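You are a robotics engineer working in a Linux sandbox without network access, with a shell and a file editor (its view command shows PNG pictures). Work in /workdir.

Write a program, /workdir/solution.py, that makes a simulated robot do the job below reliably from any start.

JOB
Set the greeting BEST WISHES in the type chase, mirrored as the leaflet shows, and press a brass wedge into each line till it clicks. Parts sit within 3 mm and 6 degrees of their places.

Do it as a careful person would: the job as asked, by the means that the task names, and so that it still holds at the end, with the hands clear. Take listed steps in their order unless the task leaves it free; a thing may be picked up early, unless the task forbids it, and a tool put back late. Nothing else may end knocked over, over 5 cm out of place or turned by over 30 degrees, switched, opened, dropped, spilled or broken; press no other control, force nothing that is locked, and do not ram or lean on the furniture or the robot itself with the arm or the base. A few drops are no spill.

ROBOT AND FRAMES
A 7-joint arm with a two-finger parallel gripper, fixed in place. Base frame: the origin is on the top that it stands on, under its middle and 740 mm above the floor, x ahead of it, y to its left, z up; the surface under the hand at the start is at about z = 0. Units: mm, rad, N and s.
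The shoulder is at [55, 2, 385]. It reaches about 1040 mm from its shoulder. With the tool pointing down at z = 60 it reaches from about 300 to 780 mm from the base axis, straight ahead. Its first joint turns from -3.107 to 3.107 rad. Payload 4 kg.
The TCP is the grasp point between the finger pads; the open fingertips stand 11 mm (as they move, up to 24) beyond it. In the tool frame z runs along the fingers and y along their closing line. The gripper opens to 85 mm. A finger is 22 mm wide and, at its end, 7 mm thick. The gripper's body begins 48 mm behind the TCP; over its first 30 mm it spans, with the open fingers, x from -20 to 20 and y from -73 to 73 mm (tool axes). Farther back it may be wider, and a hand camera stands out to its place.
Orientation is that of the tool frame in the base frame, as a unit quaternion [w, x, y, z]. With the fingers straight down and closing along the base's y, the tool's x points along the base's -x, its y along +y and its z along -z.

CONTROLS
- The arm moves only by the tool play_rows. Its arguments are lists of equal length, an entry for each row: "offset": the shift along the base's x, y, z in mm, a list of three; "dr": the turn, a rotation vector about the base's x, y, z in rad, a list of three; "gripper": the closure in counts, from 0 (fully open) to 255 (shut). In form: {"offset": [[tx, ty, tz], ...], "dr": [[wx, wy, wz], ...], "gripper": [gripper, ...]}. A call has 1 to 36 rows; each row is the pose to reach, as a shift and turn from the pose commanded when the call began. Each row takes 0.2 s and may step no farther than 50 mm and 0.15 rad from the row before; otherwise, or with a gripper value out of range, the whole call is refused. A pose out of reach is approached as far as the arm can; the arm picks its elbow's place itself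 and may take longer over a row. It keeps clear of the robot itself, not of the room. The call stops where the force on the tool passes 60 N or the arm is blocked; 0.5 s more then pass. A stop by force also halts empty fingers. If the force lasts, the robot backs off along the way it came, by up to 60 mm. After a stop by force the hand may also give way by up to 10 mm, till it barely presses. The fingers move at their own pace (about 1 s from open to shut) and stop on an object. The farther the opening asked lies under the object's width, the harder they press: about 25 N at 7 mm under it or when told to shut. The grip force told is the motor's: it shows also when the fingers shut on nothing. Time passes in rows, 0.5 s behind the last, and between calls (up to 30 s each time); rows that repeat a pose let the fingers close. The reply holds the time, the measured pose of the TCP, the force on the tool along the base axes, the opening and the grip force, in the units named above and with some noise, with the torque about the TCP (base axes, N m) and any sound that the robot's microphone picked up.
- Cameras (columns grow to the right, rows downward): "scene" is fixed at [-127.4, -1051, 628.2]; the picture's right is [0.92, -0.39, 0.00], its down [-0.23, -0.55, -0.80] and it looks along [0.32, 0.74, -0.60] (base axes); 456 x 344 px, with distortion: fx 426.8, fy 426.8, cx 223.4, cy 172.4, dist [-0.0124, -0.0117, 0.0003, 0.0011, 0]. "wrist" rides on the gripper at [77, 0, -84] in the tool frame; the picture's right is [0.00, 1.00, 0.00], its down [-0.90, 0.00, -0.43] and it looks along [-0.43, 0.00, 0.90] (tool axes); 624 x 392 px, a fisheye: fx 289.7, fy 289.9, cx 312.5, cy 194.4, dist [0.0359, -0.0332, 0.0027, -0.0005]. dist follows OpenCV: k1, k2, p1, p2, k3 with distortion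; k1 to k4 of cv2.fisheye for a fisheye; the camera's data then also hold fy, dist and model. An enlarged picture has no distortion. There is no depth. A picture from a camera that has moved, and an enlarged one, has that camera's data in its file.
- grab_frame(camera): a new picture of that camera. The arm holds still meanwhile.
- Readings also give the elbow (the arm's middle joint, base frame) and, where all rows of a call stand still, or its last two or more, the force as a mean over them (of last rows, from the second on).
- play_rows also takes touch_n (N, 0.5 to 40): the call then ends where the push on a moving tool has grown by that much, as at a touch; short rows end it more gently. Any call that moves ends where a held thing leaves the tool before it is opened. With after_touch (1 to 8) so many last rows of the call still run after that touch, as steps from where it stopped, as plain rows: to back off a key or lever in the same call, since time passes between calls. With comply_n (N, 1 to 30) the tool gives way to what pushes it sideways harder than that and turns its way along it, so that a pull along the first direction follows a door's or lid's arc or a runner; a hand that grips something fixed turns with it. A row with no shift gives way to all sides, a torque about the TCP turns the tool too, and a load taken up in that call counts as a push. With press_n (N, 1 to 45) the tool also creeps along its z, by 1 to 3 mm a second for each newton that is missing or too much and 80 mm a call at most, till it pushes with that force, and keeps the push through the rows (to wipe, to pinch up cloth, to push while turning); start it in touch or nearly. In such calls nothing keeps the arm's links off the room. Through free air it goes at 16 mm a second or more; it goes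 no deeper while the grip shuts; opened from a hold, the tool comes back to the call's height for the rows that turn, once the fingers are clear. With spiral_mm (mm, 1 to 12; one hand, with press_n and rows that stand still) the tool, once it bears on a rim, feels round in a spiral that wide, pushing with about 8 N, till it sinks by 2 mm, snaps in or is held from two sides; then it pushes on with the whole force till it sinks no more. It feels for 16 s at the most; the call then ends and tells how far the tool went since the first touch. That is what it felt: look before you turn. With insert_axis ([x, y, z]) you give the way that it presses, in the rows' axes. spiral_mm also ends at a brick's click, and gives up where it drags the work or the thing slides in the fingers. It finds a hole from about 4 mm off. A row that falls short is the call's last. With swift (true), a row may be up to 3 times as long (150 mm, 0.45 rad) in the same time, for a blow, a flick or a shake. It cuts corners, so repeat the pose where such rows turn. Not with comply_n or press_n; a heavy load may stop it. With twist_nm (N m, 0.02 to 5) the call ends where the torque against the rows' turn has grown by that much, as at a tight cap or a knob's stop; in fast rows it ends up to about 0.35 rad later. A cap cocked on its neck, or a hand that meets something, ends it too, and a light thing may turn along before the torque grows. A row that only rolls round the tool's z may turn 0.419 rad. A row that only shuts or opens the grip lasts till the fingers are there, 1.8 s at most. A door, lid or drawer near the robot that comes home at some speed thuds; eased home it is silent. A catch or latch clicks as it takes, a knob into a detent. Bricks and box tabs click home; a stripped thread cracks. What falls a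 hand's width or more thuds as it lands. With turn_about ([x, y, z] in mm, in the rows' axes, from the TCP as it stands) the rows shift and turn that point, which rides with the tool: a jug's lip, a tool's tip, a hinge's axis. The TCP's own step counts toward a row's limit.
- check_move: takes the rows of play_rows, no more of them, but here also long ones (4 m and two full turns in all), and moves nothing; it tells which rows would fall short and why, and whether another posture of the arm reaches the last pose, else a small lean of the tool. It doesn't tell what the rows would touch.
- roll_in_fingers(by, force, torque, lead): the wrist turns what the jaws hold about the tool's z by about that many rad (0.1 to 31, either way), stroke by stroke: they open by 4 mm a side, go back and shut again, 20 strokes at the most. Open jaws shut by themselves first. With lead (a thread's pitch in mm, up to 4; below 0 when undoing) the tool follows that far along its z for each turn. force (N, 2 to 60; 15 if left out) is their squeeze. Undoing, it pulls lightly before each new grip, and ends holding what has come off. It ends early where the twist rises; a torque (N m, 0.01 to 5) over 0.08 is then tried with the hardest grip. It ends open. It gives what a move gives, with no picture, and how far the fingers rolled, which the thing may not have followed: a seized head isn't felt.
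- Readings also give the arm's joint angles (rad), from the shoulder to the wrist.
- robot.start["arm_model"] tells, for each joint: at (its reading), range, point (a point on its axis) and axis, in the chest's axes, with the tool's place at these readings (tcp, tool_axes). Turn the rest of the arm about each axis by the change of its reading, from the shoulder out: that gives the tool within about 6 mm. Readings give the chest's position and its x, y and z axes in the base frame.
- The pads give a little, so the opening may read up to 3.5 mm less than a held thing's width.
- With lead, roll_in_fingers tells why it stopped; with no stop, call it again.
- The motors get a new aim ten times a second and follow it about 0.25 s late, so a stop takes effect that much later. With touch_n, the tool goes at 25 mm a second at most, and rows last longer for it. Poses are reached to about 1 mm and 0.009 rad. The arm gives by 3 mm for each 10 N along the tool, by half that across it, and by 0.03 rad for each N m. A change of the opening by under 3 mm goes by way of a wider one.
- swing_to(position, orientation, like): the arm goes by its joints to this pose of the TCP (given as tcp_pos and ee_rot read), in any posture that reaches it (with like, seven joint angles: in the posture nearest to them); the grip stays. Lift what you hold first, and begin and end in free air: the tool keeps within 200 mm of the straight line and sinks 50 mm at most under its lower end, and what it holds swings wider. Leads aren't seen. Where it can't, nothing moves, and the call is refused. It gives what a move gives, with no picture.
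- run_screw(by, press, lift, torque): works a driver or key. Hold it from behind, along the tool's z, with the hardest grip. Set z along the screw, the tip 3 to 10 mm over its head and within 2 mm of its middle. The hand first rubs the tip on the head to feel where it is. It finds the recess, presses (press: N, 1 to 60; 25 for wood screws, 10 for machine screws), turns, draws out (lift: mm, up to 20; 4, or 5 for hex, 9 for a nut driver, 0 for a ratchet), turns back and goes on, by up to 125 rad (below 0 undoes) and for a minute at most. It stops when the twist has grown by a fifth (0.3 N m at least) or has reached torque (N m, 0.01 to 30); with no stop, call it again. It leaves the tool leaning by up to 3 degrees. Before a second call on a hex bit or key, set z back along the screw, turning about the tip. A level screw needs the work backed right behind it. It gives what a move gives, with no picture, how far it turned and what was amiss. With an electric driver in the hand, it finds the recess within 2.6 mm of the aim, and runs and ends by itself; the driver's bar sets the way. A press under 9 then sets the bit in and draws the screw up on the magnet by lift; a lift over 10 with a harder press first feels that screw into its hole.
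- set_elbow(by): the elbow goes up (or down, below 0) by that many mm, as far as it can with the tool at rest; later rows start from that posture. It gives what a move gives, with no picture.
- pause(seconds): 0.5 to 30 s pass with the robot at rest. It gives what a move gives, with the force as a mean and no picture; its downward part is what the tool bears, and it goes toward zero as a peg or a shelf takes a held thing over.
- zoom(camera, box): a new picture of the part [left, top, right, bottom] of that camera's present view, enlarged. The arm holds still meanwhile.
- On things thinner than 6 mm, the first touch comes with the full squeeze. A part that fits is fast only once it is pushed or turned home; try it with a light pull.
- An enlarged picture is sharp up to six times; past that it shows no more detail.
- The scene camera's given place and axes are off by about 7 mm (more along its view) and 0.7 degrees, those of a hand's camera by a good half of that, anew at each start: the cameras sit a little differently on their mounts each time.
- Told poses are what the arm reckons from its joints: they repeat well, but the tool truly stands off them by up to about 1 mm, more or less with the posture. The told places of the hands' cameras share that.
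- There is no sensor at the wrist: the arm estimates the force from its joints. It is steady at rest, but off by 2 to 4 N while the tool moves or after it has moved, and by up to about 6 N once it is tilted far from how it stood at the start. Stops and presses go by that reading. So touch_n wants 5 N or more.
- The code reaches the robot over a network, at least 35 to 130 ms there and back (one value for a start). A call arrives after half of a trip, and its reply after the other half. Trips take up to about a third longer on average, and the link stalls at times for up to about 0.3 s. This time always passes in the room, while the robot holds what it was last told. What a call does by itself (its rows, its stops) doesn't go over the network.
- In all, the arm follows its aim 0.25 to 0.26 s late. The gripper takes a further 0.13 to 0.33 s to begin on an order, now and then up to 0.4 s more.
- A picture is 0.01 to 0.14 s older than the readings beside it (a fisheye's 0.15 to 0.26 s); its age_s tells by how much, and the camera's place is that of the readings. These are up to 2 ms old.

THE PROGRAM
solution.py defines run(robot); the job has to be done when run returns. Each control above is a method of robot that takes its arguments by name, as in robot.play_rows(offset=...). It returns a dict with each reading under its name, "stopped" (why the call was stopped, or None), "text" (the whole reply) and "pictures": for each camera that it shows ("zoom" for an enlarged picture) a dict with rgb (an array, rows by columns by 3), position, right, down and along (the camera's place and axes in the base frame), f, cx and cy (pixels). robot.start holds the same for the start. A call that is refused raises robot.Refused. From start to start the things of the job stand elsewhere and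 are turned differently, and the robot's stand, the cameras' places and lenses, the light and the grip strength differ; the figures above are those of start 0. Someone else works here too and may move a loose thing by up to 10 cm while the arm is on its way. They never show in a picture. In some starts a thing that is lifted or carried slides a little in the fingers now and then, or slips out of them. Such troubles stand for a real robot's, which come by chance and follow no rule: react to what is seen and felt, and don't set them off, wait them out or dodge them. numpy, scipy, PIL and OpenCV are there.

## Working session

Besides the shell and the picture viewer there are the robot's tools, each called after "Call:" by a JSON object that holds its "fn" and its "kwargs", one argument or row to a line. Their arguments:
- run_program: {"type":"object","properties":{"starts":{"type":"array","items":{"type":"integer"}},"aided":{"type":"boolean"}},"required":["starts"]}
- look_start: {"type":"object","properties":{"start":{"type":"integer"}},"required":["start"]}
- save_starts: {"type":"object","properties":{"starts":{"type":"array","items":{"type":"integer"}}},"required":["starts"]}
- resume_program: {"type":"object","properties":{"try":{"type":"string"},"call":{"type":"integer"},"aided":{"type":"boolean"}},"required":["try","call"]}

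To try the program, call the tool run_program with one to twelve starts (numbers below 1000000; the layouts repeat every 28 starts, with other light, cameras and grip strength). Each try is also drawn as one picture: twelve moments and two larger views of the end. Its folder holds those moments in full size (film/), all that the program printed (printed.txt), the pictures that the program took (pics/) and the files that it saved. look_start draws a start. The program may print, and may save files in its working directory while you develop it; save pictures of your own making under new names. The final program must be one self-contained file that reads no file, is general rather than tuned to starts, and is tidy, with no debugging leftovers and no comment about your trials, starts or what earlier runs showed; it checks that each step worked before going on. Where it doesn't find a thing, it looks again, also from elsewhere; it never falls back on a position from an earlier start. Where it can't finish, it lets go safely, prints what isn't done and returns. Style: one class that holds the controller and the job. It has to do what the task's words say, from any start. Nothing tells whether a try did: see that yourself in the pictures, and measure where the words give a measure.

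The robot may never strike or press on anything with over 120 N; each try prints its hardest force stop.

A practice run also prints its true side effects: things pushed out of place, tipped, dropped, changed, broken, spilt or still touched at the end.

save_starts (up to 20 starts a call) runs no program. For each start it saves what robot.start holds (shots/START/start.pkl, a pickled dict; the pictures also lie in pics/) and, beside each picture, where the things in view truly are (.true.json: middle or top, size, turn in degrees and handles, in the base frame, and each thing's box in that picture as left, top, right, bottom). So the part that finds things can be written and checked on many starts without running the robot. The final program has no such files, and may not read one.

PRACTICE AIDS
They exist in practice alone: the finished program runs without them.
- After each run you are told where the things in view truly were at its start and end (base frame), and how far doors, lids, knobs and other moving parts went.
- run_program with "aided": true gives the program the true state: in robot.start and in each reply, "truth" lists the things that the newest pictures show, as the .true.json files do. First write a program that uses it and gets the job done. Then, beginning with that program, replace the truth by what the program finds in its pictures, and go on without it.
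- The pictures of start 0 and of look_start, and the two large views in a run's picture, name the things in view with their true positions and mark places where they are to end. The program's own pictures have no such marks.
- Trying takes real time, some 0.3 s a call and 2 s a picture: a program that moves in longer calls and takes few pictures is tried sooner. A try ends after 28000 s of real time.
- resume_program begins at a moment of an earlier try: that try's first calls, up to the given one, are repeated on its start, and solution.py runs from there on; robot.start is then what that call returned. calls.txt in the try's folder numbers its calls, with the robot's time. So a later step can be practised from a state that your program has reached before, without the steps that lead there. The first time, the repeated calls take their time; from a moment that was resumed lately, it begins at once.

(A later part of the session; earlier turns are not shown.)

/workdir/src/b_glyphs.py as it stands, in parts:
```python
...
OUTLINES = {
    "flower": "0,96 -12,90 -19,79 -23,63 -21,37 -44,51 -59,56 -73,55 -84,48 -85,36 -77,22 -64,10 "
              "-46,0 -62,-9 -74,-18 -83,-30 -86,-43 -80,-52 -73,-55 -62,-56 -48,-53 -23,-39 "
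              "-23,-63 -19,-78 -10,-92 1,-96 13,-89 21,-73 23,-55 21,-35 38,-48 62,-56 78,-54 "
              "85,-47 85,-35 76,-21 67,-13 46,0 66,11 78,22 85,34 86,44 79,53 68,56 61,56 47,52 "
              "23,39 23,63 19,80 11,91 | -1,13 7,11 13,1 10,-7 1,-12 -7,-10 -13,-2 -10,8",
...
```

View /workdir/tmp/a.png

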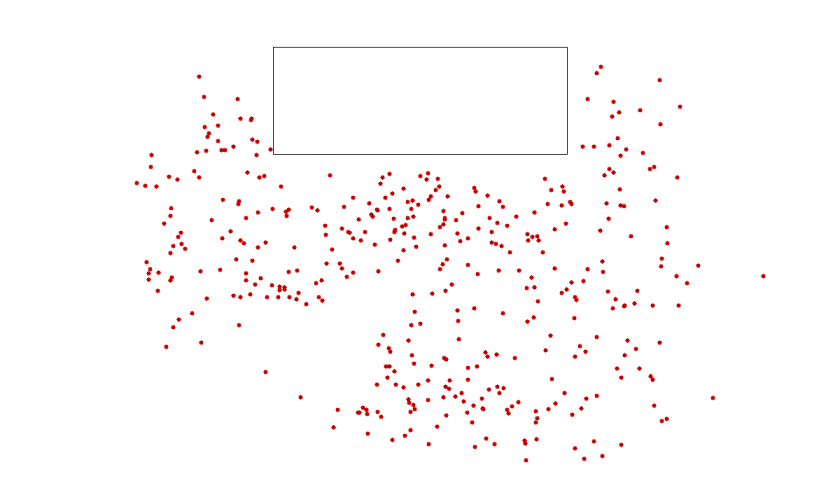

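```bash
cd /workdir; cat > tmp/mkglyph.py <<'E'
import pickle,numpy as np,textwrap,os
res=pickle.load(open('/workdir/tmp/polys.pkl','rb'))
if os.path.exists('/workdir/tmp/polyA.pkl'): res['a']=pickle.load(open('/workdir/tmp/polyA.pkl','rb'))
out=['# Outlines of the raised faces as seen from above: x,y in tenths of a mm, "|" before a hole.','OUTLINES = {']
for k in 'fbestwihra':
    if k not in res: continue
    allp=np.vstack(res[k]); c=(allp.min(0)+allp.max(0))/2
    s=' | '.join(' '.join('%d,%d'%tuple(np.round((v-c)*10)) for v in p) for p in res[k])
    name={'f':'flower'}.get(k,k.upper()); head=f'    "{name}": '
    lines=textwrap.wrap(s,100-len(head)-4,break_on_hyphens=False)
    for i,l in enumerate(lines):
        out.append((head if i==0 else ' '*len(head))+'"'+l+('",' if i==len(lines)-1 else ' "'))
out.append('}')
open('/workdir/src/b_glyphs.py','w').write('\n'.join(out)+'\n')
E
python3 tmp/mkglyph.py
cat > src/a_head.py <<'E'
"""Sets BEST WISHES in the type chase and locks each line with a brass wedge.

Lengths are in mm and angles in rad; poses are 4 x 4 matrices in the base frame.
A part's frame lies in the middle of its foot, with x along the line and z up through its face.
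The chase's frame is turned like a set part's: its lines begin at +x, the red arrows lie at -x.
The leaflet's frame lies in the middle of its foot edge, with y pointing back to the wall.
"""
import itertools
from types import SimpleNamespace as Record

import cv2
import numpy as np
from scipy.optimize import least_squares
from scipy.spatial.transform import Rotation

# The job, in the leaflet's order: where each line lies in the chase, and what goes into it.
LINES = ((22.4, ("flower", "B", "E", "S", "T", "flower", "wedge")),
         (-22.4, ("W", "I", "S", "H", "E", "S", "wedge")))

# The parts. A and R are spare letters.
WIDTHS = {"flower": 20, "B": 19, "E": 17.5, "S": 16, "T": 20.5, "W": 29, "I": 12, "H": 22.5,
          "R": 21.5, "A": 22, "wedge": 14}
SYMMETRIC = ("flower", "I", "H", "wedge")
DEPTH, BODY, RELIEF = 24.0, 21.0, 2.0
TAPER_HEIGHT, TAPER_INSET = 5.5, 3.0

# The chase and the trays.
CHASE_HALF = (84.2, 54.8)
CHASE_TOP, CHASE_FLOOR = 18.8, 10.0
LINE_END, LINE_HALF, CHAMFER = 64.2, 12.4, 0.9
ARROW = ((-78.8, -6.5), (-67.8, 0.0), (-78.8, 6.5))
PLATE = ((-30.0, -51.4), (30.0, -51.4), (30.0, -40.4), (-30.0, -40.4))
TRAY_FLOOR, TRAY_RIM = 4.0, 12.5

# The leaflet's sheet, its lean, its darkest pictures and its grey ones, and the wall behind it.
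SHEET, LEAN, LEAFLET_DEPTH, WALL = (420, 306), np.radians(30), 193.0, 205.0
DARK_PICTURES = (((-197, 206), (-118, 191), (-107, 239), (-186, 252)),
                 ((-158, 31), (-58, 13), (-46, 73), (-144, 89)),
                 ((50, 13), (157, 13), (157, 82), (50, 82)))
GREY_PICTURES = ((-198, 281, 193, 302), (-100, 189, -20, 236), (12, 189, 105, 235),
                 (135, 189, 206, 232), (-203, 102, -120, 163), (-85, 102, 0, 163),
                 (35, 99, 103, 164))

# The robot's stand as boxes (low corner, high corner): foot, plate, column and post.
STAND = (((-106, -106, 0), (106, 106, 66)), ((-92, -122, 62), (122, 230, 102)),
         ((10, -50, 100), (110, 50, 440)), ((-90, 150, 100), (-20, 220, 1200)))

# The hand behind the fingers as balls (x, y, z, radius) in the tool frame.
HAND_BALLS = ((0, 0, -72, 24), (0, 24, -80, 23), (0, -24, -80, 23), (0, 54, -78, 19),
              (0, -54, -78, 19), (0, 0, -120, 40), (0, 0, -155, 41), (0, 0, -195, 42),
              (0, 0, -235, 44), (0, 0, -275, 48), (0, 0, -310, 50), (-41, 0, -96, 20),
              (-41, 0, -112, 20), (81, 0, -99, 21), (54, 0, -114, 13), (61, 0, -153, 21),
              (61, 32, -153, 21), (61, -32, -153, 21))
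FINGER_HALF, FULL_OPENING = 11.0, 85.0
GRIP_HEIGHT = 11.0    # of the fingertips over the foot of a part that is to be set
CARRY_HEIGHT = 80.0   # of the TCP: a held part then clears the set type

# The map of the table: its low corner, its cell and its number of cells.
MAP_CORNER, MAP_CELL, MAP_SHAPE = np.array([-500.0, -1100.0]), 4.0, (420, 550)

# Colour weights that are larger inside an outline than outside it; ANY takes any contrast.
WARM, INK, DARK, RED, ANY = (1, 0, -1), (0, -1, 0.3), (-0.4, -0.5, -0.1), (1, -1, 0), (0, 0, 0)

E
cat > src/c_helpers.py <<'E'

UP = np.array([0.0, 0.0, 1.0])


def frame(place=(0, 0, 0), turn=(0, 0, 0)):
    """The pose with this place and this rotation vector."""
    pose = np.eye(4)
    pose[:3, :3] = cv2.Rodrigues(np.array(turn, float))[0]
    pose[:3, 3] = place
    return pose


def moved(pose, shift, turn=(0, 0, 0)):
    """The pose shifted along the base axes and turned about its own origin."""
    result = frame(pose[:3, 3] + shift, turn)
    result[:3, :3] = result[:3, :3] @ pose[:3, :3]
    return result


def difference(goal, pose):
    """The shift and the rotation vector that take the pose to the goal."""
    turn = Rotation.from_matrix(goal[:3, :3] @ pose[:3, :3].T).as_rotvec()
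    return np.r_[goal[:3, 3] - pose[:3, 3], turn]


def to_base(pose, points):
    return np.asarray(points, float) @ pose[:3, :3].T + pose[:3, 3]


def to_local(pose, points):
    return (np.asarray(points, float) - pose[:3, 3]) @ pose[:3, :3]


def tool_poses(states):
    """Poses for rows of x, y, z, yaw, tilt, roll; a tilt points the fingers to the camera's side."""
    states = np.atleast_2d(states)
    poses = np.tile(np.eye(4), (len(states), 1, 1))
    angles = states[:, 3:] * (1, -1, 1) + (0, 0, np.pi)
    poses[:, :3, :3] = Rotation.from_euler("ZYX", angles).as_matrix()
    poses[:, :3, 3] = states[:, :3]
    return poses


def tool_state(pose):
    yaw, pitch, roll = Rotation.from_matrix(pose[:3, :3]).as_euler("ZYX")
    return np.r_[pose[:3, 3], yaw, -pitch, wrap(roll - np.pi)]


def wrap(angle):
    return (angle + np.pi) % (2 * np.pi) - np.pi


def heading(vectors):
    return np.arctan2(vectors[..., 1], vectors[..., 0])


def level(angles):
    """Level unit vectors with these headings."""
    return np.stack([np.cos(angles), np.sin(angles), np.zeros_like(angles)], -1)


def length(vectors):
    return np.sqrt((np.asarray(vectors) ** 2).sum(-1))


def unit(vectors):
    return vectors / np.maximum(length(vectors), 1e-9)[..., None]


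def grid(*axes):
    """All combinations of the values, one in each row."""
    return np.array(list(itertools.product(*axes)), float)


def box_distance(points, low, high):
    """Signed distance of the points from a box along the axes."""
    over = np.maximum(np.subtract(low, points), np.subtract(points, high))
    return length(np.maximum(over, 0)) + np.minimum(over.max(-1), 0)


def fingertip(opening):
    """How far the fingertips stand beyond the TCP."""
    return np.sqrt(57.0 ** 2 - (opening / 2 - 5.6) ** 2) - 32.6


def corners(kind):
    """The corners of a part, with its relief."""
    half = WIDTHS[kind] / 2
    if kind == "wedge":
        return np.vstack([grid((-half, half), (-DEPTH / 2, DEPTH / 2), (TAPER_HEIGHT, BODY)),
                          grid((TAPER_INSET - half, half - TAPER_INSET),
                               (-DEPTH / 2, DEPTH / 2), (0,))])
    return np.vstack([grid((-half, half), (-DEPTH / 2, DEPTH / 2), (0, BODY)),
                      grid((2 - half, half - 2), (-9.5, 9.5), (BODY + RELIEF,))])


def middle(part):
    return to_base(part.pose, (0, 0, BODY / 2))


def sample(image, pixels):
    """The image's values at these (column, row) places."""
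    pixels = np.asarray(pixels, np.float32)
    table = pixels.reshape(-1, pixels.shape[-2], 2)
    values = cv2.remap(image, table, None, cv2.INTER_LINEAR, borderMode=cv2.BORDER_REPLICATE)
    return values.reshape(pixels.shape[:-1] + image.shape[2:])


def disc(radius):
    size = 2 * int(round(radius)) + 1
    return cv2.getStructuringElement(cv2.MORPH_ELLIPSE, (size, size))


def grow(mask, radius):
    """The mask widened by so many cells, or narrowed if that is below 0."""
    change = cv2.dilate if radius > 0 else cv2.erode
    return change(mask.astype(np.uint8), disc(abs(radius))).astype(bool)


def hull_mask(shape, pixels):
    mask = np.zeros(shape[:2], np.uint8)
    hull = cv2.convexHull(np.round(np.clip(pixels, -2e4, 2e4)).astype(np.int32))
    return cv2.fillConvexPoly(mask, hull, 1).astype(bool)


def edge(start, end, colour, spacing):
    """Rows of place, direction and colour weights along an edge that has its inside to the left."""
    start, end = np.array(start, float), np.array(end, float)
    count = max(2, int(length(end - start) / spacing))
    inset = min(0.3, 1.0 / length(end - start))
    places = start + np.linspace(inset, 1 - inset, count)[:, None] * (end - start)
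    return np.hstack([places, np.tile(np.r_[unit(end - start), colour], (count, 1))])


def loop(polygon, height, colour, spacing):
    """The edges of a level polygon that runs anticlockwise."""
    points = [(x, y, height) for x, y in polygon]
    return np.vstack([edge(a, b, colour, spacing) for a, b in zip(points, points[1:] + points[:1])])


def rectangle(half_x, half_y, y=0.0):
    return (-half_x, y - half_y), (half_x, y - half_y), (half_x, y + half_y), (-half_x, y + half_y)


class Setback(Exception):
    """A step did not work; the controller looks again and tries anew."""

E
cat > src/d_arm.py <<'E'

class Typesetter:
    """The arm's controller, what it knows of the table, and the job."""

    def __init__(self, robot):
        self.robot = robot
        self.reading = robot.start
        self.grip = 0
        self.sounds = []

        model = robot.start["arm_model"]
        chest = np.array(robot.start["chest position"])
        self.joint_zero = np.array(model["at"])
        self.joint_range = np.array(model["range"])
        self.joint_axes = unit(np.array(model["axis"]))
        self.joint_points = np.array(model["point"]) + chest
        self.tool_zero = frame(model["tcp"] + chest)
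        self.tool_zero[:3, :3] = Rotation.from_matrix(np.array(model["tool_axes"]).T).as_matrix()
        self.shoulder = np.r_[self.joint_points[0, :2], self.joint_points[1, 2]]
        chain = np.vstack([self.joint_points[1::2], self.tool_zero[:3, 3]])
        self.upper_arm, self.forearm, self.hand = length(np.diff(chain, axis=0))

        self.lens = robot.start["pictures"]["wrist"]
        self.mount = np.linalg.inv(self.tool()) @ self.camera_frame(self.lens)
        self.mount_error = np.zeros(6)
        self.balance = np.ones(3, np.float32)
        self.polygons = {kind: [np.array([pair.split(",") for pair in ring.split()], float) / 10
                                for ring in text.split("|")] for kind, text in OUTLINES.items()}
        self.stencils = self.make_stencils()

        self.leaflet = None
        self.leaflet_margin = 35.0
        self.chase = None
        self.parts = []
        self.held = None
        cells = grid(range(MAP_SHAPE[0]), range(MAP_SHAPE[1]))
        self.cells = np.c_[MAP_CORNER + MAP_CELL * cells, np.zeros(len(cells))]
        self.plain = np.zeros(MAP_SHAPE, np.float32)
        self.ground = np.full(MAP_SHAPE, TRAY_RIM)
        self.slots = []
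        for y, kinds in LINES:
            ends = LINE_END - np.cumsum([WIDTHS[kind] for kind in kinds])
            self.slots += [Record(kind=kind, x=end + WIDTHS[kind] / 2, y=y, first=index == 0,
                                  seat=None, clicked=False)
                           for index, (kind, end) in enumerate(zip(kinds, ends))]

    # ---- The arm's geometry

    def tool(self):
        w, x, y, z = self.reading["ee_rot"]
        return frame(self.reading["tcp_pos"], Rotation.from_quat([x, y, z, w]).as_rotvec())

    def opening(self):
        return self.reading["grip_width"]

    def forward(self, joints):
        """The tool's pose, the elbow's place and the Jacobian at these joint angles."""
        link, axes, points = np.eye(4), [], []
        for axis, point, angle in zip(self.joint_axes, self.joint_points, joints - self.joint_zero):
            axes.append(link[:3, :3] @ axis)
            points.append(to_base(link, point))
            link = link @ frame(point, axis * angle) @ frame(-point)
        pose = link @ self.tool_zero
        jacobian = np.hstack([np.cross(axes, pose[:3, 3] - points), axes]).T
        return pose, points[3], jacobian

    def follow(self, poses):
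        """The elbow's way as the arm follows the poses with least joint motion, if it can."""
        joints, elbows = np.array(self.reading["joint angles"]), []
        low = np.minimum(self.joint_range[:, 0] + 0.02, joints - 0.01)
        high = np.maximum(self.joint_range[:, 1] - 0.02, joints + 0.01)
        for goal in poses:
            for share in (0.34, 0.5, 1.0, 1.0):
                pose, elbow, jacobian = self.forward(joints)
                error = difference(goal, pose)
                joints = joints + share * np.linalg.pinv(jacobian) @ error
            if length(error[:3]) > 3 or np.any(joints < low) or np.any(joints > high):
                return None
            elbows.append(elbow)
        return np.array(elbows)

    def posture(self, poses):
        """For each pose the elbow's highest place, and how awkward it is (inf: out of reach)."""
        wrists = poses[:, :3, 3] - self.hand * poses[:, :3, 2]
        reach = length(wrists - self.shoulder)
        out = unit(wrists - self.shoulder)
        along = (self.upper_arm ** 2 - self.forearm ** 2 + reach ** 2) / (2 * reach)
        rise = np.sqrt(np.maximum(self.upper_arm ** 2 - along ** 2, 0))
        elbows = self.shoulder + out * along[:, None] + unit(UP - out * out[:, 2:]) * rise[:, None]
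        bend = np.arccos(np.clip((unit(wrists - elbows) * poses[:, :3, 2]).sum(1), -1, 1))
        twist = abs(wrap(heading(poses[:, :3, 1]) + np.pi / 2 - heading(out)))
        strain = (np.maximum(reach - 700, 0) / 25 + np.maximum(300 - reach, 0) / 40
                  + 2 * np.maximum(0.35 - bend, 0) + 0.1 * twist + 3 * np.maximum(twist - 2.7, 0))
        within = (reach > 255) & (reach < self.upper_arm + self.forearm - 8) & (bend < 1.95)
        return elbows, np.where(within, strain, np.inf)

    # ---- Room around the hand

    @staticmethod
    def hand_balls(opening):
        """Balls (x, y, z, radius) in the tool frame that fill the hand; points for the fingers."""
        tip, inner = fingertip(opening), opening / 2
        pad = grid(np.linspace(-FINGER_HALF, FINGER_HALF, 7), (inner, inner + 7),
                   tip - np.array([0, 5, 10, 17, 26, 36]), (0,))
        back = grid(np.linspace(-8, 8, 5), (inner + 13.5,), tip - np.array([6, 12, 20, 32]), (0,))
        links = [(0, inner + 17, tip - 50, 15), (0, inner / 2 + 34, tip / 2 - 60, 17)]
        finger = np.vstack([pad, back, links])
        return np.vstack([finger, finger * (1, -1, 1, 1), HAND_BALLS])

    def leaflet_distance(self, points):
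        local = to_local(self.leaflet, points)
        face = local[..., 2] * np.sin(LEAN) - local[..., 1] * np.cos(LEAN)
        section = np.maximum(face, local[..., 2] - SHEET[1] * np.cos(LEAN))
        beside = abs(local[..., 0]) - SHEET[0] / 2
        outside = np.hypot(np.maximum(section, 0), np.maximum(beside, 0))
        return outside + np.minimum(np.maximum(section, beside), 0)

    def room_distance(self, points):
        """Distance from the leaflet and the wall, less the doubt about where they are."""
        wall = WALL - to_local(self.leaflet, points)[..., 1]
        return np.minimum(self.leaflet_distance(points), wall) - self.leaflet_margin

    @staticmethod
    def stand_distance(points):
        return np.min([box_distance(points, low, high) for low, high in STAND], axis=0) - 3

    @staticmethod
    def cell(points):
        index = np.round((np.asarray(points)[..., :2] - MAP_CORNER) / MAP_CELL).astype(int)
        return tuple(np.clip(index[..., axis], 0, MAP_SHAPE[axis] - 1) for axis in (0, 1))

    def set_parts(self):
        return [Record(kind=slot.kind, pose=self.chase @ slot.seat)
                for slot in self.slots if slot.seat is not None]

    def low_boxes(self, ignore=None):
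        """Pose, low corner and high corner of the chase and of every part."""
        boxes = []
        if self.chase is not None:
            half = np.r_[CHASE_HALF, 0]
            boxes.append((self.chase, -half, half + CHASE_TOP * UP))
        for part in self.parts + self.set_parts():
            if part is not ignore:
                points = corners(part.kind) if part.kind else part.extent
                boxes.append((part.pose, points.min(0), points.max(0)))
        return boxes

    def clearance(self, poses, opening, ignore=None, load=None, elbows=None):
        """For each pose the least gap between the arm, with a load's corners, and other things."""
        balls = self.hand_balls(opening)
        if load is not None:
            balls = np.vstack([balls, np.c_[load, np.zeros(len(load))]])
        points = np.einsum("nij,mj->nmi", poses[:, :3, :3], balls[:, :3]) + poses[:, None, :3, 3]
        radii = np.broadcast_to(balls[:, 3], points.shape[:2])
        gaps = np.minimum(self.room_distance(points), points[..., 2] - self.ground[self.cell(points)])
        inward = length(points[..., :2]) < 380
        gaps[inward] = np.minimum(gaps[inward], self.stand_distance(points[inward]))
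        low = points[..., 2] - radii < 55
        if low.any():
            near, least = points[low], gaps[low]
            for pose, bottom, top in self.low_boxes(ignore):
                if box_distance(pose[:3, 3], near.min(0), near.max(0)) < length(top - bottom) + 25:
                    least = np.minimum(least, box_distance(to_local(pose, near), bottom, top))
            gaps[low] = least
        elbows = self.posture(poses)[0] if elbows is None else elbows
        wrists = poses[:, :3, 3] - self.hand * poses[:, :3, 2]
        arm = wrists[:, None] + np.linspace(0, 1, 8)[:, None] * (elbows - wrists)[:, None]
        return np.minimum((gaps - radii).min(1), self.room_distance(arm).min(1) - 52)

    def load(self):
        """The held part's corners in the tool frame."""
        return None if self.held is None else to_base(self.held.grip, corners(self.held.kind))

    # ---- Moving

    def note(self, reply):
        self.reading = reply
        if reply.get("heard"):
            self.sounds.append(str(reply["heard"]))

    def play(self, poses, touch=None):
        """Goes through the poses, one a row. Tells whether nothing stopped the arm on the way."""
        poses, origin = list(poses), self.tool()
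        options = {"touch_n": touch} if touch else {}
        while poses:
            rows = np.array([difference(pose, origin) for pose in poses[:36]])
            rows = rows[np.maximum.accumulate(length(rows[:, 3:])) < 2.6]
            self.note(self.robot.play_rows(offset=rows[:, :3].tolist(), dr=rows[:, 3:].tolist(),
                                           gripper=[self.grip] * len(rows), **options))
            if self.reading["stopped"] or "out of reach" in self.reading["text"]:
                return False
            origin, poses = poses[len(rows) - 1], poses[len(rows):]
        return True

    def straight(self, goal, step):
        """Poses on the straight way from the tool to the goal."""
        start = self.tool()
        way = difference(goal, start)
        count = int(max(length(way[:3]) / step, length(way[3:]) / 0.1)) + 1
        return [moved(start, *np.split(way * (row + 1) / count, 2)) for row in range(count)]

    def glide(self, goal, step=25.0, touch=None, rest=0):
        return self.play(self.straight(goal, step) + [goal] * rest, touch)

    def settle(self, goal):
        """Takes out what is left of the way to a goal that has nearly been reached."""
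        for _ in range(3):
            error = difference(goal, self.tool())
            if length(error[:3]) < 0.35 and length(error[3:]) < 0.01:
                break
            self.play([goal])

    def set_opening(self, opening):
        counts = int(np.clip(round(3 * (FULL_OPENING - opening)), 0, 255))
        if counts != self.grip:
            self.grip = counts
            self.play([self.tool()])

    def routes(self, start, goal):
        """Lists of tool states from the start to the goal, the shortest first."""
        bearings = heading(np.array([start[:3], goal[:3]]) - self.shoulder)
        twist = self.reading["joint angles"][6]
        turn = wrap(goal[3] - start[3])
        found = []
        for winding in (turn, turn - np.copysign(2 * np.pi, turn)):
            end = np.r_[goal[:3], start[3] + winding, goal[4:]]
            overwound = abs(twist + winding - wrap(bearings[1] - bearings[0])) > 3.3
            for height in (CARRY_HEIGHT, 140, 220, 340):
                first, last = start.copy(), end.copy()
                first[2], last[2] = max(start[2], height), max(end[2], height)
                stops = [[]]
                for radius, share, part, tilt in grid((340, 430, 540), (0, 0.5, 1), (0, 0.5, 1), (0, 1)):
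                    stop = first + part * (last - first)
                    bearing = bearings[0] + share * wrap(bearings[1] - bearings[0])
                    stop[:2] = (self.shoulder + radius * level(bearing))[:2]
                    stop[4] *= tilt
                    stops.append([stop])
                for stop in stops:
                    states = np.array([start, first, *stop, last, end])
                    legs = np.diff(states, axis=0)
                    rows = np.maximum(length(legs[:, :3]) / 45, length(legs[:, 3:]) / 0.14).sum()
                    found.append((rows + 2 * len(stop) + 60 * overwound, states))
        return [states for _, states in sorted(found, key=lambda entry: entry[0])]

    def plan(self, goal):
        """Poses, one a row, of a clear way to the goal that the joints can follow."""
        start, load, opening = self.tool(), self.load(), self.opening()
        ends = self.clearance(np.array([start, goal]), opening, load=load)
        margin = min(4.0, ends.min() - 1)
        step, tried = (45.0 if load is None else 32.0), 0
        for states in self.routes(tool_state(start), tool_state(goal)):
            rows = []
            for begin, end in zip(states, states[1:]):
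                size = max(length((end - begin)[:3]) / step, length((end - begin)[3:]) / 0.14)
                if size > 0.02:
                    rows += list(np.linspace(begin, end, int(size) + 2)[1:]) + [end]
            poses = tool_poses(rows + [states[-1]])
            if np.isinf(self.posture(poses[2:])[1]).any():
                continue
            between = tool_poses((np.array([states[0]] + rows) + (rows + [states[-1]])) / 2)
            if self.clearance(np.vstack([poses, between]), opening, load=load).min() < margin:
                continue
            elbows = self.follow(poses)
            if elbows is not None and self.clearance(poses, opening, None, load, elbows).min() >= margin:
                return poses
            tried += 1
            if tried > 25:
                break
        return None

    def raise_elbow(self):
        """The elbow drifts sideways as the tool turns; this brings it back up."""
        highest = self.posture(self.tool()[None])[0][0]
        if length(highest - self.reading["elbow"]) > 110 and highest[2] > self.reading["elbow"][2] + 8:
            self.note(self.robot.set_elbow(by=300))

    def unwind(self):
        """Goes to the open space over the table and takes the plainest posture there."""
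        bearing = heading(to_base(self.leaflet, (0, -330, 0)) - self.shoulder)
        state = np.r_[(self.shoulder + 420 * level(bearing))[:2], 380, bearing, 0, 0]
        poses = self.plan(tool_poses(np.r_[state[:3], tool_state(self.tool())[3], 0, 0])[0])
        if poses is None or not self.play(poses):
            return
        x, y, z, w = Rotation.from_matrix(tool_poses(state)[0, :3, :3]).as_quat().tolist()
        try:
            self.note(self.robot.swing_to(position=state[:3].tolist(), orientation=[w, x, y, z],
                                          like=[float(bearing), 0.3, 0, 1.6, 0, 1.2, 0]))
        except self.robot.Refused:
            pass

    def travel(self, goal):
        """Goes to the goal by a clear way, with the held part if there is one."""
        self.raise_elbow()
        poses = self.plan(goal)
        if poses is None:
            self.unwind()
            poses = self.plan(goal)
        if poses is None:
            raise Setback("no clear way")
        arrived = self.play(poses)
        self.check_hold()
        if not arrived:
            raise Setback("the arm stopped on its way")
E
```

```text
(no output)
```

```bash
cd /workdir; ls -la . src tmp runs; cat src/a_head.py
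```

```text
.:
total 44
drwxr-xr-x  8 agent agent 4096 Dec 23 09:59 .
drwxr-xr-x 22 root  root  4096 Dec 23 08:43 ..
drwxr-xr-x  2 agent agent 4096 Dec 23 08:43 pics
drwxr-xr-x  8 agent agent 4096 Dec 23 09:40 runs
drwxr-xr-x 30 agent agent 4096 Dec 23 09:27 shots
-rw-r--r--  1 agent agent 5975 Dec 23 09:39 solution.py
drwxr-xr-x  2 agent agent 4096 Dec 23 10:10 src
drwxr-xr-x  3 agent agent 4096 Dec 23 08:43 start0
drwxr-xr-x  2 agent agent 4096 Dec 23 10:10 tmp

runs:
total 32
drwxr-xr-x 8 agent agent 4096 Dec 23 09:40 .
drwxr-xr-x 8 agent agent 4096 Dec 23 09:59 ..
drwxr-xr-x 3 agent agent 4096 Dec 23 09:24 002_start1
drwxr-xr-x 4 agent agent 4096 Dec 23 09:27 004_start1
drwxr-xr-x 4 agent agent 4096 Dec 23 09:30 005_start1
drwxr-xr-x 4 agent agent 4096 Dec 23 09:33 006_start24
drwxr-xr-x 4 agent agent 4096 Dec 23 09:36 007_start23
drwxr-xr-x 4 agent agent 4096 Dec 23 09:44 008_start23

src:
total 40
drwxr-xr-x 2 agent agent  4096 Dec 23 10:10 .
drwxr-xr-x 8 agent agent  4096 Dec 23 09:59 ..
-rw-r--r-- 1 agent agent  3277 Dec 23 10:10 a_head.py
-rw-r--r-- 1 agent agent  3196 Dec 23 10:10 b_glyphs.py
-rw-r--r-- 1 agent agent  4948 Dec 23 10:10 c_helpers.py
-rw-r--r-- 1 agent agent 15285 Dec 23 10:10 d_arm.py

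tmp:
total 44656
drwxr-xr-x 2 agent agent    4096 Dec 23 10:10 .
drwxr-xr-x 8 agent agent    4096 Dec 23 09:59 ..
-rw-r--r-- 1 agent agent   40255 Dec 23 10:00 a.png
-rw-r--r-- 1 agent agent 1295071 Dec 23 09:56 b.png
-rw-r--r-- 1 agent agent    3715 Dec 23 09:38 ba.py
-rw-r--r-- 1 agent agent    3096 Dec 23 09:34 base.py
-rw-r--r-- 1 agent agent 1410844 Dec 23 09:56 c.png
-rw-r--r-- 1 agent agent     304 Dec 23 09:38 cal23.npy
-rw-r--r-- 1 agent agent  275513 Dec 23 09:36 d00.png
-rw-r--r-- 1 agent agent  255943 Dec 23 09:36 d01.png
-rw-r--r-- 1 agent agent  502977 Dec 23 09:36 d02.png
-rw-r--r-- 1 agent agent  257315 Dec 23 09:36 d03.png
-rw-r--r-- 1 agent agent  462228 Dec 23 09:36 d04.png
-rw-r--r-- 1 agent agent  275577 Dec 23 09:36 d05.png
-rw-r--r-- 1 agent agent  483899 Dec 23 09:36 d06.png
-rw-r--r-- 1 agent agent  479978 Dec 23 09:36 d07.png
-rw-r--r-- 1 agent agent  483629 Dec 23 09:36 d08.png
-rw-r--r-- 1 agent agent  462794 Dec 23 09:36 d09.png
-rw-r--r-- 1 agent agent  481778 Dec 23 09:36 d10.png
-rw-r--r-- 1 agent agent  482798 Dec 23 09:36 d11.png
-rw-r--r-- 1 agent agent  494229 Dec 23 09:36 d12.png
-rw-r--r-- 1 agent agent  460368 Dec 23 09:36 d13.png
-rw-r--r-- 1 agent agent  491113 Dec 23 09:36 d14.png
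-rw-r--r-- 1 agent agent  412424 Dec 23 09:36 d15.png
-rw-r--r-- 1 agent agent  403595 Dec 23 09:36 d16.png
-rw-r--r-- 1 agent agent  417962 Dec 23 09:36 d17.png
-rw-r--r-- 1 agent agent  417769 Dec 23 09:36 d18.png
-rw-r--r-- 1 agent agent  413622 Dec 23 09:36 d19.png
-rw-r--r-- 1 agent agent  410049 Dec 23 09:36 d20.png
-rw-r--r-- 1 agent agent  411514 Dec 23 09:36 d21.png
-rw-r--r-- 1 agent agent  451984 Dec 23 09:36 d22.png
-rw-r--r-- 1 agent agent  455246 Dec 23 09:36 d23.png
-rw-r--r-- 1 agent agent  425905 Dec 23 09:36 d24.png
-rw-r--r-- 1 agent agent  420246 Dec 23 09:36 d25.png
-rw-r--r-- 1 agent agent  455438 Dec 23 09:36 d26.png
-rw-r--r-- 1 agent agent  433187 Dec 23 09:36 d27.png
-rw-r--r-- 1 agent agent  412617 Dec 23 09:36 d28.png
-rw-r--r-- 1 agent agent  418659 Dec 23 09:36 d29.png
-rw-r--r-- 1 agent agent  422635 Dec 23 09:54 e00.png
-rw-r--r-- 1 agent agent  439264 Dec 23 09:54 e01.png
-rw-r--r-- 1 agent agent  450904 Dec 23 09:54 e02.png
-rw-r--r-- 1 agent agent  502167 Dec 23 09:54 e03.png
-rw-r--r-- 1 agent agent  481811 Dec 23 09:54 e04.png
-rw-r--r-- 1 agent agent  419468 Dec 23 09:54 e05.png
-rw-r--r-- 1 agent agent  431250 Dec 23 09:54 e06.png
-rw-r--r-- 1 agent agent  441991 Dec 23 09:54 e07.png
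-rw-r--r-- 1 agent agent  450016 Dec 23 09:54 e08.png
-rw-r--r-- 1 agent agent  503180 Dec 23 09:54 e09.png
-rw-r--r-- 1 agent agent  475585 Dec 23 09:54 e10.png
-rw-r--r-- 1 agent agent  437751 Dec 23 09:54 e11.png
-rw-r--r-- 1 agent agent  439262 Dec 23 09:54 e12.png
-rw-r--r-- 1 agent agent  451083 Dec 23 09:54 e13.png
-rw-r--r-- 1 agent agent  512152 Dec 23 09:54 e14.png
-rw-r--r-- 1 agent agent  511943 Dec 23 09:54 e15.png
-rw-r--r-- 1 agent agent  430116 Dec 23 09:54 e16.png
-rw-r--r-- 1 agent agent  438895 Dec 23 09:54 e17.png
-rw-r--r-- 1 agent agent  461440 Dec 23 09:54 e18.png
-rw-r--r-- 1 agent agent  504799 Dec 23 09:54 e19.png
-rw-r--r-- 1 agent agent  509608 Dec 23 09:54 e20.png
-rw-r--r-- 1 agent agent  416368 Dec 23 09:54 e21.png
-rw-r--r-- 1 agent agent  422587 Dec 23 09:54 e22.png
-rw-r--r-- 1 agent agent  433279 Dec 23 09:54 e23.png
-rw-r--r-- 1 agent agent  446182 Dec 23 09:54 e24.png
-rw-r--r-- 1 agent agent  520968 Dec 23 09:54 e25.png
-rw-r--r-- 1 agent agent  509937 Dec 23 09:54 e26.png
-rw-r--r-- 1 agent agent  470280 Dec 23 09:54 e27.png
-rw-r--r-- 1 agent agent  449319 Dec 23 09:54 e28.png
-rw-r--r-- 1 agent agent  449716 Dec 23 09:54 e29.png
-rw-r--r-- 1 agent agent  523104 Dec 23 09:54 e30.png
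-rw-r--r-- 1 agent agent  513229 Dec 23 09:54 e31.png
-rw-r--r-- 1 agent agent  406236 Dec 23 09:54 e32.png
-rw-r--r-- 1 agent agent  420176 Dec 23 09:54 e33.png
-rw-r--r-- 1 agent agent  436016 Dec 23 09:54 e34.png
-rw-r--r-- 1 agent agent  442084 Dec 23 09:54 e35.png
-rw-r--r-- 1 agent agent  533899 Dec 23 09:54 e36.png
-rw-r--r-- 1 agent agent  516755 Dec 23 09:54 e37.png
-rw-r--r-- 1 agent agent  514216 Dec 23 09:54 e38.png
-rw-r--r-- 1 agent agent  217268 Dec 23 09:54 e39.png
-rw-r--r-- 1 agent agent    2614 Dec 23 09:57 g2.py
-rw-r--r-- 1 agent agent    2164 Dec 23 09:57 g3.py
-rw-r--r-- 1 agent agent    1236 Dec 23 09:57 g4.py
-rw-r--r-- 1 agent agent    1054 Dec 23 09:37 geo.py
-rw-r--r-- 1 agent agent    2743 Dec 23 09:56 gl.py
-rw-r--r-- 1 agent agent 4494287 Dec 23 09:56 glyphs.pkl
-rw-r--r-- 1 agent agent     878 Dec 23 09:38 h.py
-rw-r--r-- 1 agent agent   74784 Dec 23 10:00 layouts.pkl
-rw-r--r-- 1 agent agent    2685 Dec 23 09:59 lf.py
-rw-r--r-- 1 agent agent    1179 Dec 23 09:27 m.py
-rw-r--r-- 1 agent agent     811 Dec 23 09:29 m2.py
-rw-r--r-- 1 agent agent     850 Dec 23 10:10 mkglyph.py
-rw-r--r-- 1 agent agent     523 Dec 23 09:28 mont.py
-rw-r--r-- 1 agent agent    6775 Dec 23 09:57 polys.pkl
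-rw-r--r-- 1 agent agent 2139287 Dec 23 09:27 scene_0.png
-rw-r--r-- 1 agent agent 2107551 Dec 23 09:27 scene_18.png
-rw-r--r-- 1 agent agent  233059 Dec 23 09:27 scene_27.png
-rw-r--r-- 1 agent agent 2162348 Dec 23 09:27 scene_9.png
-rw-r--r-- 1 agent agent  463343 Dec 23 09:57 w.png
"""Sets BEST WISHES in the type chase and locks each line with a brass wedge.

Lengths are in mm and angles in rad; poses are 4 x 4 matrices in the base frame.
A part's frame lies in the middle of its foot, with x along the line and z up through its face.
The chase's frame is turned like a set part's: its lines begin at +x, the red arrows lie at -x.
The leaflet's frame lies in the middle of its foot edge, with y pointing back to the wall.
"""
import itertools
from types import SimpleNamespace as Record

import cv2
import numpy as np
from scipy.optimize import least_squares
from scipy.spatial.transform import Rotation

# The job, in the leaflet's order: where each line lies in the chase, and what goes into it.
LINES = ((22.4, ("flower", "B", "E", "S", "T", "flower", "wedge")),
         (-22.4, ("W", "I", "S", "H", "E", "S", "wedge")))

# The parts. A and R are spare letters.
WIDTHS = {"flower": 20, "B": 19, "E": 17.5, "S": 16, "T": 20.5, "W": 29, "I": 12, "H": 22.5,
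          "R": 21.5, "A": 22, "wedge": 14}
SYMMETRIC = ("flower", "I", "H", "wedge")
DEPTH, BODY, RELIEF = 24.0, 21.0, 2.0
TAPER_HEIGHT, TAPER_INSET = 5.5, 3.0

# The chase and the trays.
CHASE_HALF = (84.2, 54.8)
CHASE_TOP, CHASE_FLOOR = 18.8, 10.0
LINE_END, LINE_HALF, CHAMFER = 64.2, 12.4, 0.9
ARROW = ((-78.8, -6.5), (-67.8, 0.0), (-78.8, 6.5))
PLATE = ((-30.0, -51.4), (30.0, -51.4), (30.0, -40.4), (-30.0, -40.4))
TRAY_FLOOR, TRAY_RIM = 4.0, 12.5

# The leaflet's sheet, its lean, its darkest pictures and its grey ones, and the wall behind it.
SHEET, LEAN, LEAFLET_DEPTH, WALL = (420, 306), np.radians(30), 193.0, 205.0
DARK_PICTURES = (((-197, 206), (-118, 191), (-107, 239), (-186, 252)),
                 ((-158, 31), (-58, 13), (-46, 73), (-144, 89)),
                 ((50, 13), (157, 13), (157, 82), (50, 82)))
GREY_PICTURES = ((-198, 281, 193, 302), (-100, 189, -20, 236), (12, 189, 105, 235),
                 (135, 189, 206, 232), (-203, 102, -120, 163), (-85, 102, 0, 163),
                 (35, 99, 103, 164))

# The robot's stand as boxes (low corner, high corner): foot, plate, column and post.
STAND = (((-106, -106, 0), (106, 106, 66)), ((-92, -122, 62), (122, 230, 102)),
         ((10, -50, 100), (110, 50, 440)), ((-90, 150, 100), (-20, 220, 1200)))

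# The hand behind the fingers as balls (x, y, z, radius) in the tool frame.
HAND_BALLS = ((0, 0, -72, 24), (0, 24, -80, 23), (0, -24, -80, 23), (0, 54, -78, 19),
              (0, -54, -78, 19), (0, 0, -120, 40), (0, 0, -155, 41), (0, 0, -195, 42),
              (0, 0, -235, 44), (0, 0, -275, 48), (0, 0, -310, 50), (-41, 0, -96, 20),
              (-41, 0, -112, 20), (81, 0, -99, 21), (54, 0, -114, 13), (61, 0, -153, 21),
              (61, 32, -153, 21), (61, -32, -153, 21))
FINGER_HALF, FULL_OPENING = 11.0, 85.0
GRIP_HEIGHT = 11.0    # of the fingertips over the foot of a part that is to be set
CARRY_HEIGHT = 80.0   # of the TCP: a held part then clears the set type

# The map of the table: its low corner, its cell and its number of cells.
MAP_CORNER, MAP_CELL, MAP_SHAPE = np.array([-500.0, -1100.0]), 4.0, (420, 550)

# Colour weights that are larger inside an outline than outside it; ANY takes any contrast.
WARM, INK, DARK, RED, ANY = (1, 0, -1), (0, -1, 0.3), (-0.4, -0.5, -0.1), (1, -1, 0), (0, 0, 0)
```

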